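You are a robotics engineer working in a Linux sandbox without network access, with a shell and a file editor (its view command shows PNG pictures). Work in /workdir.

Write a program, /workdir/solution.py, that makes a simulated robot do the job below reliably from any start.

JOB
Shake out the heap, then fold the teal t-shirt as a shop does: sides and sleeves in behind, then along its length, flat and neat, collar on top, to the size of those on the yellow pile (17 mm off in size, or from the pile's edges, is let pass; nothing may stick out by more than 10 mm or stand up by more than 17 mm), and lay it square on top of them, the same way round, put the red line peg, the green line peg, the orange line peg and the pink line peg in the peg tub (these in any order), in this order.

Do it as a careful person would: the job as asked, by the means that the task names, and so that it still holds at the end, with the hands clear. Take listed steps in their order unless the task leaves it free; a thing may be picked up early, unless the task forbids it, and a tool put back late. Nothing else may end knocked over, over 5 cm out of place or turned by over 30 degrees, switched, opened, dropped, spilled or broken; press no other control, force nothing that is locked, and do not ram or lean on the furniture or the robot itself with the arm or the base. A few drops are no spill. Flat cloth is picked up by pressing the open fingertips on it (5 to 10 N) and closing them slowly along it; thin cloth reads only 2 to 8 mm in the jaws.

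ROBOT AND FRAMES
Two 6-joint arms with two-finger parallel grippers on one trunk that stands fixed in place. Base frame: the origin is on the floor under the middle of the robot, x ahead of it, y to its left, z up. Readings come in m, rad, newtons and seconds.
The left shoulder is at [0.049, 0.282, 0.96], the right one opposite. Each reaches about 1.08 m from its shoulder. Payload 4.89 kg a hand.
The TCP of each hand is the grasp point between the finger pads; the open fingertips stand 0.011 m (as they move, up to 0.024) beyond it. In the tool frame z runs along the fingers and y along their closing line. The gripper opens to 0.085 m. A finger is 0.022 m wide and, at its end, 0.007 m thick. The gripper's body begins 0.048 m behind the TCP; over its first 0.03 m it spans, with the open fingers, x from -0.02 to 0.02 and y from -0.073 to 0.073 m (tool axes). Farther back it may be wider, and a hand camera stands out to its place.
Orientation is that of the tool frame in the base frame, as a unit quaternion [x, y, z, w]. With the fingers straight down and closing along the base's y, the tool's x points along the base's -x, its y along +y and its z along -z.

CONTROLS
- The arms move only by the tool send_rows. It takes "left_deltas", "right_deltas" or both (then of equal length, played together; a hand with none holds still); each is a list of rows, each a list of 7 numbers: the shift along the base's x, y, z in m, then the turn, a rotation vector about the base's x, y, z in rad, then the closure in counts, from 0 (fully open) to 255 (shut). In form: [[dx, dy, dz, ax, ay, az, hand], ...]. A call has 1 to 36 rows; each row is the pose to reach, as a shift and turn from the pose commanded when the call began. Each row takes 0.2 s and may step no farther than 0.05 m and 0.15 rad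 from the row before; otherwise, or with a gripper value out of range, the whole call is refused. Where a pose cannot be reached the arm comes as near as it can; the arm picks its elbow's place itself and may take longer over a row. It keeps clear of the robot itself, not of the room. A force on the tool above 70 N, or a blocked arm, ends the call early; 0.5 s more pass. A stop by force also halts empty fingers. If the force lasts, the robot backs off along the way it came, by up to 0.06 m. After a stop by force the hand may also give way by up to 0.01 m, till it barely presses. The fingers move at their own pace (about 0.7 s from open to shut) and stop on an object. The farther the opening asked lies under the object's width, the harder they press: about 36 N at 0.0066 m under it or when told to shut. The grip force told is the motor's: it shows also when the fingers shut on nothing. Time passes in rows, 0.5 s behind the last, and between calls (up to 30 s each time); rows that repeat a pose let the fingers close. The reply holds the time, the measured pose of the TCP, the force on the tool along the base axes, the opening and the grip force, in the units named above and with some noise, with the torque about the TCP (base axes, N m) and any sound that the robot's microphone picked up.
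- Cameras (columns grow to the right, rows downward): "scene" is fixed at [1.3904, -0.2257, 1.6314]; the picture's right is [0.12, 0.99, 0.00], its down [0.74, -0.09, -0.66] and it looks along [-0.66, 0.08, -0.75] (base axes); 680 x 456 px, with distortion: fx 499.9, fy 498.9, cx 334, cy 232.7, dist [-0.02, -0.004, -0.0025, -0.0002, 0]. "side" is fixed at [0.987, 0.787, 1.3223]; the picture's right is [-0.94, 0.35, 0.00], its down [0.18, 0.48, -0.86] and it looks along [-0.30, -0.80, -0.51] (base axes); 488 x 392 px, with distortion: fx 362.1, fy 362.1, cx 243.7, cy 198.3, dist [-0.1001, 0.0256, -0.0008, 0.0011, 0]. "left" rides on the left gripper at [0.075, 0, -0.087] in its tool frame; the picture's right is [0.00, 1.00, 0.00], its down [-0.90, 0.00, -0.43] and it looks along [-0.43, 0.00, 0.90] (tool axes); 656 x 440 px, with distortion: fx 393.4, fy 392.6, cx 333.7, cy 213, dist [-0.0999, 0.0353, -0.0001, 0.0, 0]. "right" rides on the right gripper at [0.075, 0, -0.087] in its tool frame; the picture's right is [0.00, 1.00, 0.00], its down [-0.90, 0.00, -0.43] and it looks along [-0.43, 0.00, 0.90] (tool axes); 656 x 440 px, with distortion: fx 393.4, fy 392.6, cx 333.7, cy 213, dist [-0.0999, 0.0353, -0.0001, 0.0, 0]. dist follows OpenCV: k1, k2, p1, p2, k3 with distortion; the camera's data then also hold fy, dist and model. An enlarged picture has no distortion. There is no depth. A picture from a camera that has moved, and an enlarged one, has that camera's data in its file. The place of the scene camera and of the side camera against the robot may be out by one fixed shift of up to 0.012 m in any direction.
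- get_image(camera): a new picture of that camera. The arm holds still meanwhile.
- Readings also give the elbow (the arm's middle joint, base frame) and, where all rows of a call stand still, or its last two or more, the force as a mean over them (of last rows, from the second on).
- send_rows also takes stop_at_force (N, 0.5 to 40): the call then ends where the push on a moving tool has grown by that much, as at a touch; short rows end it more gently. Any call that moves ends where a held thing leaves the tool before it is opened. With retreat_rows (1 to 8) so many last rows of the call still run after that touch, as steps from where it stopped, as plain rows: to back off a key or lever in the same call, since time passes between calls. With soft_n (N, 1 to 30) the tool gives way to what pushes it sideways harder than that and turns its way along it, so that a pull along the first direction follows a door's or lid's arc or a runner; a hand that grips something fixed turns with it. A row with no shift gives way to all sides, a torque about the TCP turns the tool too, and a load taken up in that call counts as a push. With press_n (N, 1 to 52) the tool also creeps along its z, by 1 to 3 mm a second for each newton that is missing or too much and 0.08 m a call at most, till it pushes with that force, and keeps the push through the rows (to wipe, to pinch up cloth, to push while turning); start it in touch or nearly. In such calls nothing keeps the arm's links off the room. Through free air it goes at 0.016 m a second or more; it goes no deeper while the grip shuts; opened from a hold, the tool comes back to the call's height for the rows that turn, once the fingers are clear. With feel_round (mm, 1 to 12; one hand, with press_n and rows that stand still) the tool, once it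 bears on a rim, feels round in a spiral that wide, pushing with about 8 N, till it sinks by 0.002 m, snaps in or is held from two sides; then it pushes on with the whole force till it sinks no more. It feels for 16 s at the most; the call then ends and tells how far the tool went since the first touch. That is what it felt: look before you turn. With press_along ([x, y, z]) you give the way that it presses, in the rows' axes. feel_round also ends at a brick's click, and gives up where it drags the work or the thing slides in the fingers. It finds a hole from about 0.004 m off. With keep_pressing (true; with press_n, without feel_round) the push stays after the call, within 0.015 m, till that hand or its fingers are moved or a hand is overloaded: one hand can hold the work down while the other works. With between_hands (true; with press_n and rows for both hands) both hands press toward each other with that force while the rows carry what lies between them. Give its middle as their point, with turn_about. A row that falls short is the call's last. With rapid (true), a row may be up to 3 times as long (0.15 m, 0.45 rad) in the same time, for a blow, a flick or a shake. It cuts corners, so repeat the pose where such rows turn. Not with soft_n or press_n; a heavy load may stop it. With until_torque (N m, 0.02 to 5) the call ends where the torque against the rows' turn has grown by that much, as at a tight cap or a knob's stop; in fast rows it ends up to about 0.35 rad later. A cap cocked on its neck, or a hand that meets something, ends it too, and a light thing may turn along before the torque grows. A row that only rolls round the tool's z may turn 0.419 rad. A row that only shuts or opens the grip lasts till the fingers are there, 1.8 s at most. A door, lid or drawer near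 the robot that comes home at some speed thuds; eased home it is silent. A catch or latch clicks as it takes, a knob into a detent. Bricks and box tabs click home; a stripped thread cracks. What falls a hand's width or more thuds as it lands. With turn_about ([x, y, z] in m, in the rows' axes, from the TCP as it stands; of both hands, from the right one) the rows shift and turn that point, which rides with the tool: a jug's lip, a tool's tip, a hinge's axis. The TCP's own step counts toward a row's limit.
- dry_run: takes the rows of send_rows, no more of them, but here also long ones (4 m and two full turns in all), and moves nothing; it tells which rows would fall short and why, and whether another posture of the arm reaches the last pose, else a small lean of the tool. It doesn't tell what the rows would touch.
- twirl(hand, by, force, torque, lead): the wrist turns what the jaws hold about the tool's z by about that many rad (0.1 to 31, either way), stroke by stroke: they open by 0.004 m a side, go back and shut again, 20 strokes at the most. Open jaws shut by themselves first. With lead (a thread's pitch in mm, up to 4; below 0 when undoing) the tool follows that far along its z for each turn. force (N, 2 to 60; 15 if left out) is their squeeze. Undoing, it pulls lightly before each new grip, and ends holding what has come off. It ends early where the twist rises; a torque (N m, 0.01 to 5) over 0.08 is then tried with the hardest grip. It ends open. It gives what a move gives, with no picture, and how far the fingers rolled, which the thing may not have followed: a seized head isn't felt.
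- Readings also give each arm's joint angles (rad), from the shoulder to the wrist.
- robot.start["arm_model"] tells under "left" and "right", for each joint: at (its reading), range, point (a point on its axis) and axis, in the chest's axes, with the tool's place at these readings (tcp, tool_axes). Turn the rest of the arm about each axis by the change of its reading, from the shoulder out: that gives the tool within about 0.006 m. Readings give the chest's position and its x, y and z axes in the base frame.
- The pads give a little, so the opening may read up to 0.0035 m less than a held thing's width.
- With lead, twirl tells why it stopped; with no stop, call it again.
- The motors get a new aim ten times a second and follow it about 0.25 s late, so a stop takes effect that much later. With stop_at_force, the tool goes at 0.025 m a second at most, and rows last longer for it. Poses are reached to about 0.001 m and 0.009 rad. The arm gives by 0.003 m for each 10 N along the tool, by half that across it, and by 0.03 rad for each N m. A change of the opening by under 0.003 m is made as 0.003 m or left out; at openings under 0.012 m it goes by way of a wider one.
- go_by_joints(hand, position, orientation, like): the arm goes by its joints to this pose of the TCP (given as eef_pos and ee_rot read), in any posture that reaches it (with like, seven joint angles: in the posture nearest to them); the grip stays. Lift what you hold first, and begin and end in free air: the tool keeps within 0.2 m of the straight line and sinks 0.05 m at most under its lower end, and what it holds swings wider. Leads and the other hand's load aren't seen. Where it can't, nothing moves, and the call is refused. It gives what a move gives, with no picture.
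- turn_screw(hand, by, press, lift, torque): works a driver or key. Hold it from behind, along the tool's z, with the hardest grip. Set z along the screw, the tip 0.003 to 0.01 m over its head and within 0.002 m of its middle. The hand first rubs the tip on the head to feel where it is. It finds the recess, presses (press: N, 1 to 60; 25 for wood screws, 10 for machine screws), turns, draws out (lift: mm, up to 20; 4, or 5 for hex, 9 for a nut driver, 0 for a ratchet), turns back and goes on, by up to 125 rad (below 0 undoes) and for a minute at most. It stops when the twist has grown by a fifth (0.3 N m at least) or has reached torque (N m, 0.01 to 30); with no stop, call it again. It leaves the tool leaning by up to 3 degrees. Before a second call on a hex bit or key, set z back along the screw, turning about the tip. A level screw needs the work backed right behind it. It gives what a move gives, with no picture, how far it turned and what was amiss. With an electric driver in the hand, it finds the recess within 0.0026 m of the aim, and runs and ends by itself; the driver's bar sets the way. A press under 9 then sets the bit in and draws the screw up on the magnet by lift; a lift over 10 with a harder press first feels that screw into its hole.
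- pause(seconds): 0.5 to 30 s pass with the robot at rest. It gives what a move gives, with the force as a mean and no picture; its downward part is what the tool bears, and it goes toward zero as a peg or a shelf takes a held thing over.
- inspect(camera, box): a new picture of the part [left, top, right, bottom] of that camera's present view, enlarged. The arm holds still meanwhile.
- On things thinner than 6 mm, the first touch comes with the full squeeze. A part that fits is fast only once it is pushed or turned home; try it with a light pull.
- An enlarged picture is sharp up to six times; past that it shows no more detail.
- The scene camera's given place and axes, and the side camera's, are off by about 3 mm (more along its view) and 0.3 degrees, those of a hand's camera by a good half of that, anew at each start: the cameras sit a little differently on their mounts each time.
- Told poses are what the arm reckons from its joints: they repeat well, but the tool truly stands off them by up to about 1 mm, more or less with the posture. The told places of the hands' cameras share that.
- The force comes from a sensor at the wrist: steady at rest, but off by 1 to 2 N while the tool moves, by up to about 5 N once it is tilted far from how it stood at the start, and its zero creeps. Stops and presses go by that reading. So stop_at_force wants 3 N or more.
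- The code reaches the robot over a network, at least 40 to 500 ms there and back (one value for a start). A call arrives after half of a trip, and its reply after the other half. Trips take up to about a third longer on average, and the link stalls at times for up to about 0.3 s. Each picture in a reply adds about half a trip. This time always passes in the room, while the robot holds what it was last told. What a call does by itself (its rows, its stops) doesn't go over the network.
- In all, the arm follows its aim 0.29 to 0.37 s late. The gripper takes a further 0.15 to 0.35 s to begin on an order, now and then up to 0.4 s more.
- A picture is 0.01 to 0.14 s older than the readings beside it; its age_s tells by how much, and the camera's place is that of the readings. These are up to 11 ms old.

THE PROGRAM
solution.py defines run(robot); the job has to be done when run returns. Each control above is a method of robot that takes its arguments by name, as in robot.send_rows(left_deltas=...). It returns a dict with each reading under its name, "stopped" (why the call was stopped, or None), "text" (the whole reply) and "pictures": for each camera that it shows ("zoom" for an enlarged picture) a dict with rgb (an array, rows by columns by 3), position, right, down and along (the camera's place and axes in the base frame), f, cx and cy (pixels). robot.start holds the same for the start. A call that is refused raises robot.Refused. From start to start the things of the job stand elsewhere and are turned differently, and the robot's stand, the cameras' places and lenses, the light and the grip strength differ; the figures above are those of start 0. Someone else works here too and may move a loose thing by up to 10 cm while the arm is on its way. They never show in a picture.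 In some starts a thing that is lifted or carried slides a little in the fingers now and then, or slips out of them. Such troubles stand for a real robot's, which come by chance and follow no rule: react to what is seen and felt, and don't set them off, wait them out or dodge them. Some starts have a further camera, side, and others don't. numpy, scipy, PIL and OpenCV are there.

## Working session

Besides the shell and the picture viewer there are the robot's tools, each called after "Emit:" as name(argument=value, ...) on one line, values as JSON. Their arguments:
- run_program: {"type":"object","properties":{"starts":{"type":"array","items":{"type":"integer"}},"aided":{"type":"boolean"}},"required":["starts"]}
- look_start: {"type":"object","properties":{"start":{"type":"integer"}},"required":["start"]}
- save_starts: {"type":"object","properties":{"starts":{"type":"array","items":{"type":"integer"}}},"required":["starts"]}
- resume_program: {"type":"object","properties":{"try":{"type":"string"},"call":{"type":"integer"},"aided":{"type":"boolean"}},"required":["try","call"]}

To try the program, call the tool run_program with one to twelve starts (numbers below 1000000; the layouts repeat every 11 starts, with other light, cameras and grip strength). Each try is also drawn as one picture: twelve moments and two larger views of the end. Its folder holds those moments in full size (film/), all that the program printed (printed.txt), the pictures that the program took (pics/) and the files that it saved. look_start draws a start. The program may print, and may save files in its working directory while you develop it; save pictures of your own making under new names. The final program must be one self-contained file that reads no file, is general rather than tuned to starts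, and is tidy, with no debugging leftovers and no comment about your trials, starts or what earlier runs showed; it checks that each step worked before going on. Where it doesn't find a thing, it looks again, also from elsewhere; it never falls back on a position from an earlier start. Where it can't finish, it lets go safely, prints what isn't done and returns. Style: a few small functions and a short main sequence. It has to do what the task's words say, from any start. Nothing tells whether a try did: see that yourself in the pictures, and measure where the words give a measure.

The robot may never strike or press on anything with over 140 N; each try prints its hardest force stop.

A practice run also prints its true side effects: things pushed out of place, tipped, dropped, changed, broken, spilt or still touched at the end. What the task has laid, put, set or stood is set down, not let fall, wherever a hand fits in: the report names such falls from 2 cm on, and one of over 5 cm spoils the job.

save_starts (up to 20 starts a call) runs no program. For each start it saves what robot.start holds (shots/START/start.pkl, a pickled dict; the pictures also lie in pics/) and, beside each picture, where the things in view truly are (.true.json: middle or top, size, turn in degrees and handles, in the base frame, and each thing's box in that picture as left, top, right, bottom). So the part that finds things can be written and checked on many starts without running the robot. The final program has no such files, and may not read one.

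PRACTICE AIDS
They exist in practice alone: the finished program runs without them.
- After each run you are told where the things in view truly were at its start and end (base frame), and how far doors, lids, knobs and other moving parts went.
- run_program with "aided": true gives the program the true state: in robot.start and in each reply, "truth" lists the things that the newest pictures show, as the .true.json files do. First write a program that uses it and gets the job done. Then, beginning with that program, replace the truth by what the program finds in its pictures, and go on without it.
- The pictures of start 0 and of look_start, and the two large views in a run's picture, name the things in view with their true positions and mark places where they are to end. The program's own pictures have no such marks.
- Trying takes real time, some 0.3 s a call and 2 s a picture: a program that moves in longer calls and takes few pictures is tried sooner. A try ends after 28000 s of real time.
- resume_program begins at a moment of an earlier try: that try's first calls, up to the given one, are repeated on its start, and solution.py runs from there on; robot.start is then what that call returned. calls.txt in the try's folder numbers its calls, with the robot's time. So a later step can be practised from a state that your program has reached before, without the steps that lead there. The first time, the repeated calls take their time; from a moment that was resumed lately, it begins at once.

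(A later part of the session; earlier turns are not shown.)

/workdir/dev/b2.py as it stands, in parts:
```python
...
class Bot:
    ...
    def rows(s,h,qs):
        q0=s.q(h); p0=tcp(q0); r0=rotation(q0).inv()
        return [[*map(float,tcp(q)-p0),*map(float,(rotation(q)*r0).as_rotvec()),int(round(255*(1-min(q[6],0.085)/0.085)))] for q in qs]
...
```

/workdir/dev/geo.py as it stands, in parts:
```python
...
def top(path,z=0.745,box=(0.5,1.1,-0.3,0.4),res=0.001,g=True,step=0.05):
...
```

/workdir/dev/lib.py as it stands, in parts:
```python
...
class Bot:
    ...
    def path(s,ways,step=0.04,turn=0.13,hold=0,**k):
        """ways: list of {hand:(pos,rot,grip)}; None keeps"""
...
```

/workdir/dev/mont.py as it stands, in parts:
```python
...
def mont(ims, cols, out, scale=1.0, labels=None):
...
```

Emit:
run_program(starts=[182,193,204,215,226,237,248,259], aided=true)

```text
start 182: the program ran to its end; ended at 175 s after 57 calls; force stops 0; side effects: none; picture: runs/008_start182/film.png
truly, at the start (base frame, m): teal t-shirt middle [0.965, -0.367, 0.772], its own corners (two of the hem, then the upper outer ends) [[0.995, -0.441, 0.741], [0.964, -0.375, 0.741], [1.043, -0.289, 0.741], [0.91, -0.444, 0.741]], the middle of its top edge [0.96, -0.281, 0.745], 20% lying open; red line peg middle [0.857, 0.489, 0.748], turned 74.0 degrees; tub top [0.905, 0.35, 0.752], turned -90.0 degrees; green line peg middle [0.807, 0.325, 0.756], turned 175.0 degrees; orange line peg middle [0.743, 0.479, 0.748], turned 9.0 degrees; pink line peg middle [0.707, 0.3, 0.756], turned 1.0 degrees; folded yellow t-shirt middle [0.706, -0.416, 0.771], turned -82.0 degrees
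truly, at the end (base frame, m): teal t-shirt middle [0.685, -0.356, 0.784], its own corners (two of the hem, then the upper outer ends) [[0.783, -0.298, 0.782], [0.763, -0.542, 0.752], [0.704, -0.311, 0.744], [0.59, -0.303, 0.748]], the middle of its top edge [0.714, -0.23, 0.742], 36% lying open; red line peg middle [0.857, 0.489, 0.748], turned 74.0 degrees; tub top [0.905, 0.35, 0.752], turned -90.0 degrees; green line peg middle [0.807, 0.325, 0.756], turned 175.0 degrees; orange line peg middle [0.743, 0.479, 0.748], turned 9.0 degrees; pink line peg middle [0.707, 0.3, 0.756], turned 1.0 degrees; folded yellow t-shirt middle [0.706, -0.416, 0.771], turned -82.0 degrees; folded yellow t-shirt middle [0.713, -0.421, 0.75], turned -85.0 degrees

start 193: the program ran to its end; ended at 176 s after 59 calls; force stops 0; side effects: none; picture: runs/008_start193/film.png
truly, at the start (base frame, m): teal t-shirt middle [0.965, -0.367, 0.772], its own corners (two of the hem, then the upper outer ends) [[0.995, -0.441, 0.741], [0.964, -0.375, 0.741], [1.043, -0.289, 0.741], [0.91, -0.444, 0.741]], the middle of its top edge [0.96, -0.281, 0.745], 20% lying open; red line peg middle [0.857, 0.489, 0.748], turned 74.0 degrees; tub top [0.905, 0.35, 0.752], turned -90.0 degrees; green line peg middle [0.807, 0.325, 0.756], turned 175.0 degrees; orange line peg middle [0.743, 0.479, 0.748], turned 9.0 degrees; pink line peg middle [0.707, 0.3, 0.756], turned 1.0 degrees; cream laundry board middle [0.83, 0.35, 0.744], turned -90.0 degrees
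truly, at the end (base frame, m): teal t-shirt middle [0.789, -0.419, 0.784], its own corners (two of the hem, then the upper outer ends) [[0.97, -0.323, 0.742], [0.771, -0.248, 0.751], [0.745, -0.439, 0.799], [0.765, -0.369, 0.797]], the middle of its top edge [0.657, -0.54, 0.753], 33% lying open; red line peg middle [0.857, 0.489, 0.748], turned 74.0 degrees; tub top [0.905, 0.35, 0.752], turned -90.0 degrees; green line peg middle [0.807, 0.325, 0.756], turned 175.0 degrees; orange line peg middle [0.743, 0.479, 0.748], turned 9.0 degrees; pink line peg middle [0.707, 0.3, 0.756], turned 1.0 degrees; folded yellow t-shirt middle [0.706, -0.416, 0.771], turned -82.0 degrees; folded yellow t-shirt middle [0.713, -0.421, 0.75], turned -85.0 degrees

start 204: the program crashed; ended at 125 s after 53 calls; force stops 0; side effects: kid tee is still touched; picture: runs/008_start204/film.png
truly, at the start (base frame, m): teal t-shirt middle [0.965, -0.367, 0.772], its own corners (two of the hem, then the upper outer ends) [[0.995, -0.441, 0.741], [0.964, -0.375, 0.741], [1.043, -0.289, 0.741], [0.91, -0.444, 0.741]], the middle of its top edge [0.96, -0.281, 0.745], 20% lying open; red line peg middle [0.857, 0.489, 0.748], turned 74.0 degrees; tub top [0.905, 0.35, 0.752], turned -90.0 degrees; green line peg middle [0.807, 0.325, 0.756], turned 175.0 degrees; orange line peg middle [0.743, 0.479, 0.748], turned 9.0 degrees; pink line peg middle [0.707, 0.3, 0.756], turned 1.0 degrees; cream laundry board middle [0.83, 0.35, 0.744], turned -90.0 degrees; peg tub middle [0.905, 0.35, 0.77], turned -90.0 degrees; folded yellow t-shirt middle [0.706, -0.416, 0.771], turned -82.0 degrees; folded yellow t-shirt middle [0.713, -0.421, 0.75], turned -85.0 degrees
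truly, at the end (base frame, m): teal t-shirt middle [0.816, 0.204, 0.762], its own corners (two of the hem, then the upper outer ends) [[0.772, 0.264, 0.742], [0.969, 0.188, 0.748], [0.787, 0.203, 0.763], [0.807, 0.174, 0.765]], the middle of its top edge [0.75, 0.193, 0.773], 21% lying open; red line peg middle [0.857, 0.489, 0.748], turned 74.0 degrees; tub top [0.905, 0.35, 0.752], turned -90.0 degrees; green line peg middle [0.807, 0.325, 0.756], turned 175.0 degrees; orange line peg middle [0.743, 0.479, 0.748], turned 9.0 degrees; pink line peg middle [0.707, 0.3, 0.756], turned 1.0 degrees; cream laundry board middle [0.83, 0.35, 0.744], turned -90.0 degrees; peg tub middle [0.905, 0.35, 0.77], turned -90.0 degrees
Traceback (most recent call last):
  File "solution.py", line 14, in run
    if k==2: collarfold(b,yc,m,top=0.035); yhold(b,yc,m)
                                           ~~~~~^^^^^^^^
  File "/workdir/dev/ops3.py", line 136, in yhold
    b.move(*turnup(b,Y,ang,c,W,a,0.22,yc),onpile(b,Y,W,0.115,PZ+0.235)); b.pic('scene')
    ~~~~~~^^^^^^^^^^^^^^^^^^^^^^^^^^^^^^^^^^^^^^^^^^^^^^^^^^^^^^^^^^^^^
  File "/workdir/dev/b2.py", line 90, in move
    L=s.send(**a,**k)
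  File "/workdir/dev/b2.py", line 67, in send
    t=time.time(); t0=s.last['t']; L=s.last=s.r.send_rows(**k); s.n=getattr(s,'n',0)+1
                                            ~~~~~~~~~~~~~^^^^^
Refused: row 1 steps farther than a row can; nothing moved

start 215: the program ran to its end; ended at 131 s after 51 calls; force stops 0; side effects: none; picture: runs/008_start215/film.png
truly, at the start (base frame, m): teal t-shirt middle [0.965, -0.367, 0.772], its own corners (two of the hem, then the upper outer ends) [[0.995, -0.441, 0.741], [0.964, -0.375, 0.741], [1.043, -0.289, 0.741], [0.91, -0.444, 0.741]], the middle of its top edge [0.96, -0.281, 0.745], 20% lying open; red line peg middle [0.857, 0.489, 0.748], turned 74.0 degrees; tub top [0.905, 0.35, 0.752], turned -90.0 degrees; green line peg middle [0.807, 0.325, 0.756], turned 175.0 degrees; orange line peg middle [0.743, 0.479, 0.748], turned 9.0 degrees; pink line peg middle [0.707, 0.3, 0.756], turned 1.0 degrees; folded yellow t-shirt middle [0.706, -0.416, 0.771], turned -82.0 degrees; folded yellow t-shirt middle [0.713, -0.421, 0.75], turned -85.0 degrees
truly, at the end (base frame, m): teal t-shirt middle [0.745, -0.513, 0.791], its own corners (two of the hem, then the upper outer ends) [[0.86, -0.505, 0.746], [0.746, -0.42, 0.789], [0.671, -0.46, 0.783], [0.72, -0.429, 0.792]], the middle of its top edge [0.75, -0.545, 0.827], 19% lying open; red line peg middle [0.857, 0.489, 0.748], turned 74.0 degrees; tub top [0.905, 0.35, 0.752], turned -90.0 degrees; green line peg middle [0.807, 0.325, 0.756], turned 175.0 degrees; orange line peg middle [0.743, 0.479, 0.748], turned 9.0 degrees; pink line peg middle [0.707, 0.3, 0.756], turned 1.0 degrees; folded yellow t-shirt middle [0.706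, -0.416, 0.771], turned -82.0 degrees; folded yellow t-shirt middle [0.713, -0.421, 0.75], turned -85.0 degrees

start 226: the program ran to its end; ended at 147 s after 56 calls; force stops 0; side effects: none; picture: runs/008_start226/film.png
truly, at the start (base frame, m): teal t-shirt middle [0.965, -0.367, 0.772], its own corners (two of the hem, then the upper outer ends) [[0.995, -0.441, 0.741], [0.964, -0.375, 0.741], [1.043, -0.289, 0.741], [0.91, -0.444, 0.741]], the middle of its top edge [0.96, -0.281, 0.745], 20% lying open; red line peg middle [0.857, 0.489, 0.748], turned 74.0 degrees; tub top [0.905, 0.35, 0.752], turned -90.0 degrees; green line peg middle [0.807, 0.325, 0.756], turned 175.0 degrees; orange line peg middle [0.743, 0.479, 0.748], turned 9.0 degrees; pink line peg middle [0.707, 0.3, 0.756], turned 1.0 degrees; folded yellow t-shirt middle [0.706, -0.416, 0.771], turned -82.0 degrees
truly, at the end (base frame, m): teal t-shirt middle [0.767, -0.285, 0.772], its own corners (two of the hem, then the upper outer ends) [[0.705, -0.142, 0.745], [0.951, -0.201, 0.753], [0.707, -0.335, 0.802], [0.783, -0.387, 0.794]], the middle of its top edge [0.621, -0.351, 0.785], 37% lying open; red line peg middle [0.857, 0.489, 0.748], turned 74.0 degrees; tub top [0.905, 0.35, 0.752], turned -90.0 degrees; green line peg middle [0.807, 0.325, 0.756], turned 175.0 degrees; orange line peg middle [0.743, 0.479, 0.748], turned 9.0 degrees; pink line peg middle [0.707, 0.3, 0.756], turned 1.0 degrees; folded yellow t-shirt middle [0.706, -0.416, 0.771], turned -82.0 degrees; folded yellow t-shirt middle [0.713, -0.421, 0.75], turned -85.0 degrees

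start 237: the program ran to its end; ended at 160 s after 58 calls; force stops 0; side effects: none; picture: runs/008_start237/film.png
truly, at the start (base frame, m): teal t-shirt middle [0.965, -0.367, 0.772], its own corners (two of the hem, then the upper outer ends) [[0.995, -0.441, 0.741], [0.964, -0.375, 0.741], [1.043, -0.289, 0.741], [0.91, -0.444, 0.741]], the middle of its top edge [0.96, -0.281, 0.745], 20% lying open; red line peg middle [0.857, 0.489, 0.748], turned 74.0 degrees; tub top [0.905, 0.35, 0.752], turned -90.0 degrees; green line peg middle [0.807, 0.325, 0.756], turned 175.0 degrees; orange line peg middle [0.743, 0.479, 0.748], turned 9.0 degrees; pink line peg middle [0.707, 0.3, 0.756], turned 1.0 degrees; cream laundry board middle [0.83, 0.35, 0.744], turned -90.0 degrees; peg tub middle [0.905, 0.35, 0.77], turned -90.0 degrees; folded yellow t-shirt middle [0.706, -0.416, 0.771], turned -82.0 degrees; folded yellow t-shirt middle [0.713, -0.421, 0.75], turned -85.0 degrees
truly, at the end (base frame, m): teal t-shirt middle [0.801, -0.411, 0.781], its own corners (two of the hem, then the upper outer ends) [[0.964, -0.338, 0.742], [0.817, -0.234, 0.748], [0.78, -0.336, 0.79], [0.757, -0.392, 0.791]], the middle of its top edge [0.682, -0.524, 0.758], 34% lying open; red line peg middle [0.857, 0.489, 0.748], turned 74.0 degrees; tub top [0.905, 0.35, 0.752], turned -90.0 degrees; green line peg middle [0.807, 0.325, 0.756], turned 175.0 degrees; orange line peg middle [0.743, 0.479, 0.748], turned 9.0 degrees; pink line peg middle [0.707, 0.3, 0.756], turned 1.0 degrees; folded yellow t-shirt middle [0.706, -0.416, 0.771], turned -82.0 degrees; folded yellow t-shirt middle [0.713, -0.421, 0.75], turned -85.0 degrees

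start 248: the program ran to its end; ended at 118 s after 48 calls; force stops 0; side effects: none; picture: runs/008_start248/film.png
truly, at the start (base frame, m): teal t-shirt middle [0.965, -0.367, 0.772], its own corners (two of the hem, then the upper outer ends) [[0.995, -0.441, 0.741], [0.964, -0.375, 0.741], [1.043, -0.289, 0.741], [0.91, -0.444, 0.741]], the middle of its top edge [0.96, -0.281, 0.745], 20% lying open; red line peg middle [0.857, 0.489, 0.748], turned 74.0 degrees; tub top [0.905, 0.35, 0.752], turned -90.0 degrees; green line peg middle [0.807, 0.325, 0.756], turned 175.0 degrees; orange line peg middle [0.743, 0.479, 0.748], turned 9.0 degrees; pink line peg middle [0.707, 0.3, 0.756], turned 1.0 degrees
truly, at the end (base frame, m): teal t-shirt middle [0.705, -0.323, 0.786], its own corners (two of the hem, then the upper outer ends) [[0.7, -0.262, 0.763], [0.839, -0.273, 0.747], [0.661, -0.369, 0.789], [0.712, -0.322, 0.786]], the middle of its top edge [0.719, -0.304, 0.818], 23% lying open; red line peg middle [0.857, 0.489, 0.748], turned 74.0 degrees; tub top [0.905, 0.35, 0.752], turned -90.0 degrees; green line peg middle [0.807, 0.325, 0.756], turned 175.0 degrees; orange line peg middle [0.743, 0.479, 0.748], turned 9.0 degrees; pink line peg middle [0.707, 0.3, 0.756], turned 1.0 degrees; folded yellow t-shirt middle [0.706, -0.416, 0.771], turned -82.0 degrees; folded yellow t-shirt middle [0.713, -0.421, 0.75], turned -85.0 degrees

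start 259: the program ran to its end; ended at 147 s after 58 calls; force stops 0; side effects: none; picture: runs/008_start259/film.png
truly, at the start (base frame, m): teal t-shirt middle [0.965, -0.367, 0.772], its own corners (two of the hem, then the upper outer ends) [[0.995, -0.441, 0.741], [0.964, -0.375, 0.741], [1.043, -0.289, 0.741], [0.91, -0.444, 0.741]], the middle of its top edge [0.96, -0.281, 0.745], 20% lying open; red line peg middle [0.857, 0.489, 0.748], turned 74.0 degrees; tub top [0.905, 0.35, 0.752], turned -90.0 degrees; green line peg middle [0.807, 0.325, 0.756], turned 175.0 degrees; orange line peg middle [0.743, 0.479, 0.748], turned 9.0 degrees; pink line peg middle [0.707, 0.3, 0.756], turned 1.0 degrees; folded yellow t-shirt middle [0.706, -0.416, 0.771], turned -82.0 degrees; folded yellow t-shirt middle [0.713, -0.421, 0.75], turned -85.0 degrees
truly, at the end (base frame, m): teal t-shirt middle [0.709, -0.401, 0.796], its own corners (two of the hem, then the upper outer ends) [[0.794, -0.502, 0.777], [0.786, -0.292, 0.8], [0.659, -0.361, 0.795], [0.67, -0.35, 0.803]], the middle of its top edge [0.596, -0.326, 0.76], 29% lying open; red line peg middle [0.857, 0.489, 0.748], turned 74.0 degrees; tub top [0.905, 0.35, 0.752], turned -90.0 degrees; green line peg middle [0.807, 0.325, 0.756], turned 175.0 degrees; orange line peg middle [0.743, 0.479, 0.748], turned 9.0 degrees; pink line peg middle [0.707, 0.3, 0.756], turned 1.0 degrees; folded yellow t-shirt middle [0.706, -0.416, 0.771], turned -82.0 degrees; folded yellow t-shirt middle [0.713, -0.421, 0.75], turned -85.0 degrees
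```

```bash
cd /workdir; cat > dev/sum.sh <<'E'
#!/bin/bash
for d in "$@"; do echo $d $(grep -E '^pic left' $d/log.txt | sed -E "s/.*'top_z': ([0-9.]+).*'lies_open': ([0-9.]+).*/\1\/\2/" | tr '\n' ' '); grep -A1 '^PINCH' $d/log.txt | grep -v '^--' | sed -E 's/PINCH /m/; s/.*dt=([0-9.]+).*w=0\.0([0-9]+).*w=0\.0([0-9]+).*/\1s \2,\3 |/' | tr '\n' ' '; echo; grep -E 'SHORT|UNREACH|CLOSE|stop=[^N]' $d/log.txt | sed -E 's/ real.*stop=/ /' | cut -c1-90; done
E
chmod +x dev/sum.sh; dev/sum.sh runs/008*; cat > dev/tops.py <<'E'
import sys,glob,os; sys.path.insert(0,'/workdir/dev')
from geo import *; from mont import *
# usage: tops.py res first last runs... : fused top views first..last (python slice) of each run, one row a run
res=float(sys.argv[1]); sl=slice(*[None if a=='-' else int(a) for a in sys.argv[2:4]]); rows=[]
YC=float(os.environ.get('YC',0))
def both(f):
    box=(0.52,1.06,YC-0.28,YC+0.28); im=top(f,res=res,box=box,step=0.1,g=False)
    n=int(f.split('/')[-1][:3]); g=f[:-12]+f'{n+1:03d}_right.png'
    if os.path.exists(g):
        r=top(g,res=res,box=box,step=0.1,g=False); k=im.shape[1]//2; im[:,k:]=r[:,k:]
    for x in np.arange(0.6,1.05,0.1):
        for y in np.arange(-0.2,0.21,0.1): cv2.circle(im,(int((YC+0.28-y-YC)/res),int((1.06-x)/res)),1,(255,255,255),-1)
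    return im
for d in sys.argv[4:]:
    fs=[f for f in sorted(glob.glob(f'/workdir/runs/{d}/pics/*left.png')) if '/000_' not in f][sl]
    rows.append([(both(f),d.split('start')[-1]+' '+f.split('/')[-1][:3]) for f in fs])
n=max(map(len,rows)); A=[x for r in rows for x in r+[(np.zeros((5,5,3),np.uint8),'')]*(n-len(r))]
cols=n*int(os.environ.get('K',1))
mont([a[0] for a in A],cols,'/workdir/v/a.png',1,[a[1] for a in A])
E
python3 dev/tops.py 0.0022 - - $(cd runs; ls -d 008*)
```

```text
runs/008_start182 0.773/0.7 0.77/0.88 0.784/0.63 0.783/0.42 0.796/0.21
m0 7.5s 851,064 | m0 7.6s 038,048 | m0 7.7s 045,035 | m0 7.7s 035,038 | m0 7.4s 035,038 | m0 7.5s 038,045 | m0 8.2s 064,064 | 
SHORT 0.559
runs/008_start193 0.799/0.35 0.788/0.68 0.774/0.92 0.78/0.64 0.786/0.38 0.786/0.39
m0 7.9s 851,069 | m0 7.7s 085,044 | m0 7.6s 037,039 | m0 4.3s 037,044 | m0 7.5s 039,032 | m0 2.9s 000,000 | m0 7.7s 000,028 | 
runs/008_start204 0.769/0.69 0.766/0.91 0.776/0.62 0.777/0.4 0.814/0.22
m1 2.4s 851,059 | m1 2.5s 035,055 | m1 2.5s 040,040 | m1 1.7s 048,033 | m1 2.4s 035,035 | m1 1.7s 000,053 | m1 2.7s 147,121 | 
SHORT 0.01
UNREACHABLE right [  0.926   0.3     0.99  -94.86   64.892  23.454   0.   ] 0.048616670735
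UNREACHABLE right [ 7.20000e-01 -1.78000e-01  1.03200e+00 -1.79535e+02  8.86140e+01
runs/008_start215 0.789/0.39 0.782/0.64 0.769/0.89 0.779/0.61 0.785/0.38
m1 1.8s 853,071 | m1 1.9s 080,036 | m1 2.5s 024,069 | m1 2.7s 036,052 | m1 2.8s 036,036 | m1 1.9s 000,048 | 
SHORT 0.57
runs/008_start226 0.77/0.68 0.768/0.92 0.772/0.62 0.783/0.39 0.78/0.41
m2 3.2s 851,059 | m2 2.0s 039,056 | m2 6.1s 059,036 | m2 6.0s 084,036 | m2 6.0s 036,039 | m2 1.8s 000,000 | m2 2.4s 025,000 | 
runs/008_start237 0.802/0.37 0.785/0.63 0.769/0.92 0.782/0.61 0.788/0.35 0.79/0.35
m2 6.0s 852,065 | m2 6.0s 077,027 | m2 6.0s 036,032 | m2 6.0s 041,048 | m2 2.9s 032,036 | m2 1.7s 000,000 | m2 2.4s 000,024 | 
runs/008_start248 0.772/0.7 0.771/0.89 0.772/0.63 0.789/0.42
m1 2.6s 851,065 | m1 2.7s 036,052 | m1 2.6s 049,029 | m1 2.0s 036,040 | m1 2.5s 036,029 | m1 1.9s 036,000 | 
SHORT 0.464
runs/008_start259 0.789/0.4 0.783/0.7 0.775/0.92 0.773/0.63 0.774/0.4 0.791/0.22
m1 2.6s 853,068 | m1 2.6s 082,041 | m1 2.7s 027,037 | m1 2.6s 041,061 | m1 2.6s 037,044 | m1 2.7s 061,027 | m1 2.7s 054,082 | 
SHORT 0.547
CLOSE 0.006 7 25
```

View /workdir/v/a.png

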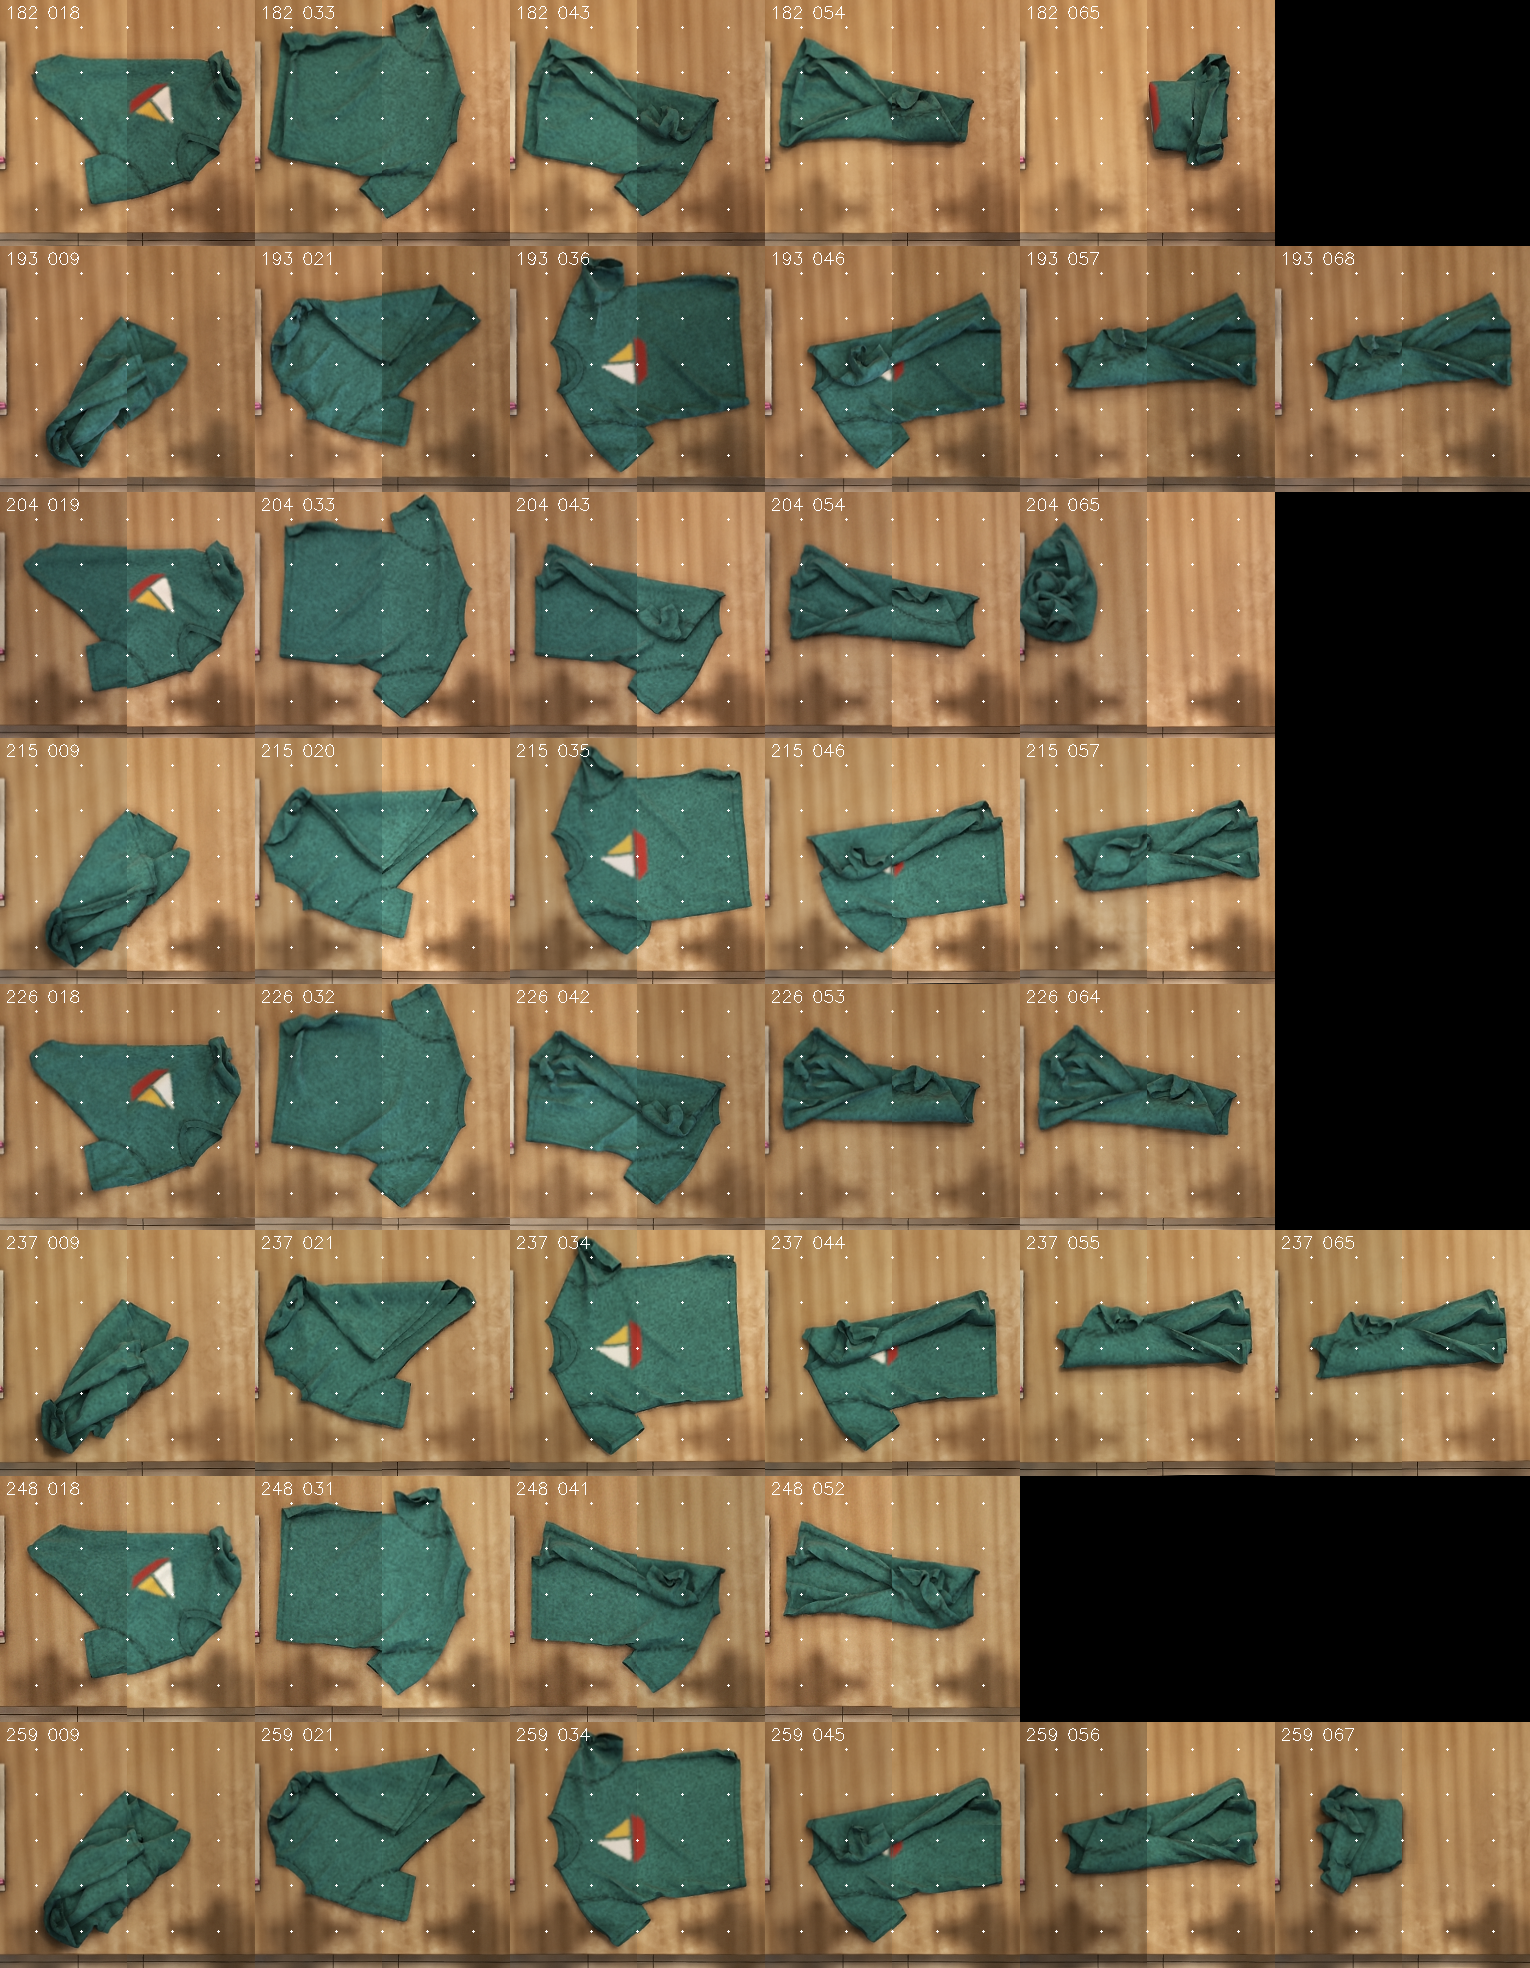

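```bash
cd /workdir; K=1 python3 dev/tops.py 0.0009 1 4 008_start204 008_start226; grep -v '^pic' runs/008_start204/log.txt | sed -n '24,44p' | sed -E 's/ real=[0-9.]+//; s/F=\[[^]]*\]//g' | cut -c1-200; grep '^pic left' runs/008_start204/log.txt | sed -n 2,4p | cut -c1-420; grep -B2 'SHORT 0.5' runs/008_start182/log.txt | cut -c1-250
```

```text
[t=57.8 dt=1.2] L [0.967 0.189 0.761] [-81.   6.  -1.] w=0.0275  R [ 1.02  -0.11   0.761] [100.  24.   4.] w=0.0284  stop=None
[t=62.7 dt=4.9] L [0.63  0.126 1.196] [-0.  0.  0.] w=0.0847  R [ 0.63  -0.125  1.196] [-0.  0. -0.] w=0.0851  stop=None
PLAN 143 {'left': (-5, [8, 8, 0, 0, 0]), 'right': (-5, [32, 24, 8, 0, 0])}
[t=67.6 dt=4.9] L [0.956 0.193 0.743] [-5.  8. -1.] w=0.0348  R [ 1.023 -0.093  0.747] [-5. 32. -3.] w=0.0348  stop=None
PINCH 1
[t=69.3 dt=1.7] L [0.957 0.192 0.743] [-6.  8. -1.] w=0.0048  R [ 1.024 -0.093  0.747] [-5. 32. -3.] w=0.0033  stop=None
[t=72.6 dt=3.3] L [0.901 0.199 0.75 ] [-5. -0.  0.] w=0.0044  R [ 0.782 -0.071  0.752] [-5.  0.  0.] w=0.0033  stop=None
[t=74.4 dt=1.8] L [0.895 0.2   0.755] [-5. -0.  0.] w=0.0216  R [ 0.776 -0.07   0.755] [-5. -0.  0.] w=0.0224  stop=None
[t=75.5 dt=1.1] L [0.88  0.201 0.795] [-5. -0.  0.] w=0.0216  R [ 0.761 -0.069  0.795] [-5.  0.  0.] w=0.0224  stop=None
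[t=78.6 dt=3.1] L [0.63  0.125 1.196] [-0.  0.  0.] w=0.0851  R [ 0.63  -0.125  1.195] [ 0. -0.  0.] w=0.0847  stop=None
PLAN 64 {'left': (-5, [0, 0, 0, 0, 0]), 'right': (85, [0, 0, 0, 0, 0])}
[t=83.3 dt=4.7] L [0.726 0.208 0.741] [-5. -0. -0.] w=0.0348  R [ 0.611 -0.044  0.742] [85.  0. -0.] w=0.0352  stop=None
PINCH 1
[t=85.7 dt=2.4] L [0.728 0.208 0.742] [-5. -0. -0.] w=0.0035  R [ 0.611 -0.043  0.742] [84.  0.  0.] w=0.0035  stop=None
[t=88.8 dt=3.1] L [0.771 0.205 0.752] [-6. -0.  0.] w=0.0035  R [ 0.838 -0.065  0.752] [84.  0.  0.] w=0.0033  stop=None
[t=90.6 dt=1.8] L [0.776 0.205 0.756] [-6. -0.  0.] w=0.0216  R [ 0.844 -0.066  0.757] [84.  0.  0.] w=0.0224  stop=None
[t=91.7 dt=1.1] L [0.792 0.203 0.796] [-6. -0.  0.] w=0.0216  R [ 0.859 -0.067  0.797] [84.  0.  0.] w=0.0224  stop=None
[t=95.4 dt=3.7] L [0.63  0.126 1.196] [0. 0. 0.] w=0.0847  R [ 0.63  -0.125  1.196] [-0. -0.  0.] w=0.0847  stop=None
PLAN 750 {'left': (85, [-56, -48, -16, -16, -8]), 'right': (85, [0, 0, 16, 16, 24])}
[t=100.3 dt=4.9] L [ 0.88  -0.161  0.752] [ 85.  -5. -56.] w=0.0396  R [ 0.732 -0.146  0.743] [85.  0. -0.] w=0.0405  stop=None
PINCH 1
pic left {'centre': [0.822, 0.01, 0.744], 'corners': [[0.7, 0.226, 0.742], [0.605, -0.094, 0.746], [1.04, -0.115, 0.753], [0.988, 0.217, 0.744]], 'top_z': 0.766, 'own_corners': [[0.711, 0.224, 0.742], [0.969, 0.206, 0.746], [1.042, -0.105, 0.758], [0.582, -0.053, 0.758]], 'lies_open': 0.91, 'neck': [0.803, -0.182, 0.742]}
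pic left {'centre': [0.783, 0.017, 0.747], 'corners': [[0.704, 0.225, 0.742], [0.578, -0.049, 0.757], [0.847, -0.188, 0.743], [0.945, 0.197, 0.746]], 'top_z': 0.776, 'own_corners': [[0.716, 0.224, 0.742], [0.927, 0.2, 0.751], [0.806, -0.085, 0.761], [0.59, -0.052, 0.758]], 'lies_open': 0.62, 'neck': [0.809, -0.182, 0.742]}
pic left {'centre': [0.809, 0.017, 0.751], 'corners': [[0.741, 0.226, 0.742], [0.724, -0.16, 0.754], [0.838, -0.187, 0.742], [0.946, 0.192, 0.744]], 'top_z': 0.777, 'own_corners': [[0.752, 0.222, 0.742], [0.928, 0.197, 0.75], [0.804, -0.088, 0.753], [0.819, -0.076, 0.765]], 'lies_open': 0.4, 'neck': [0.8, -0.179, 0.742]}
[t=160.1 dt=8.2 real=61.9] L [ 0.731 -0.119  0.751] [ 83.  -1. -16.] w=0.0064 F=[4.7, -1.9, 7.3] R [ 0.883 -0.134  0.746] [84.  1.  8.] w=0.0064 F=[-4.2, -0.3, 7.2] stop=None
[t=162.2 dt=2.1 real=15.3] L [ 0.739 -0.004  0.955] [ 83.  -1. -16.] w=0.0061 F=[4.9, -1.7, -2.4] R [ 0.892 -0.043  0.925] [84.  1.  8.] w=0.0058 F=[-3.1, 0.4, 0.3] stop=None
SHORT 0.559
```

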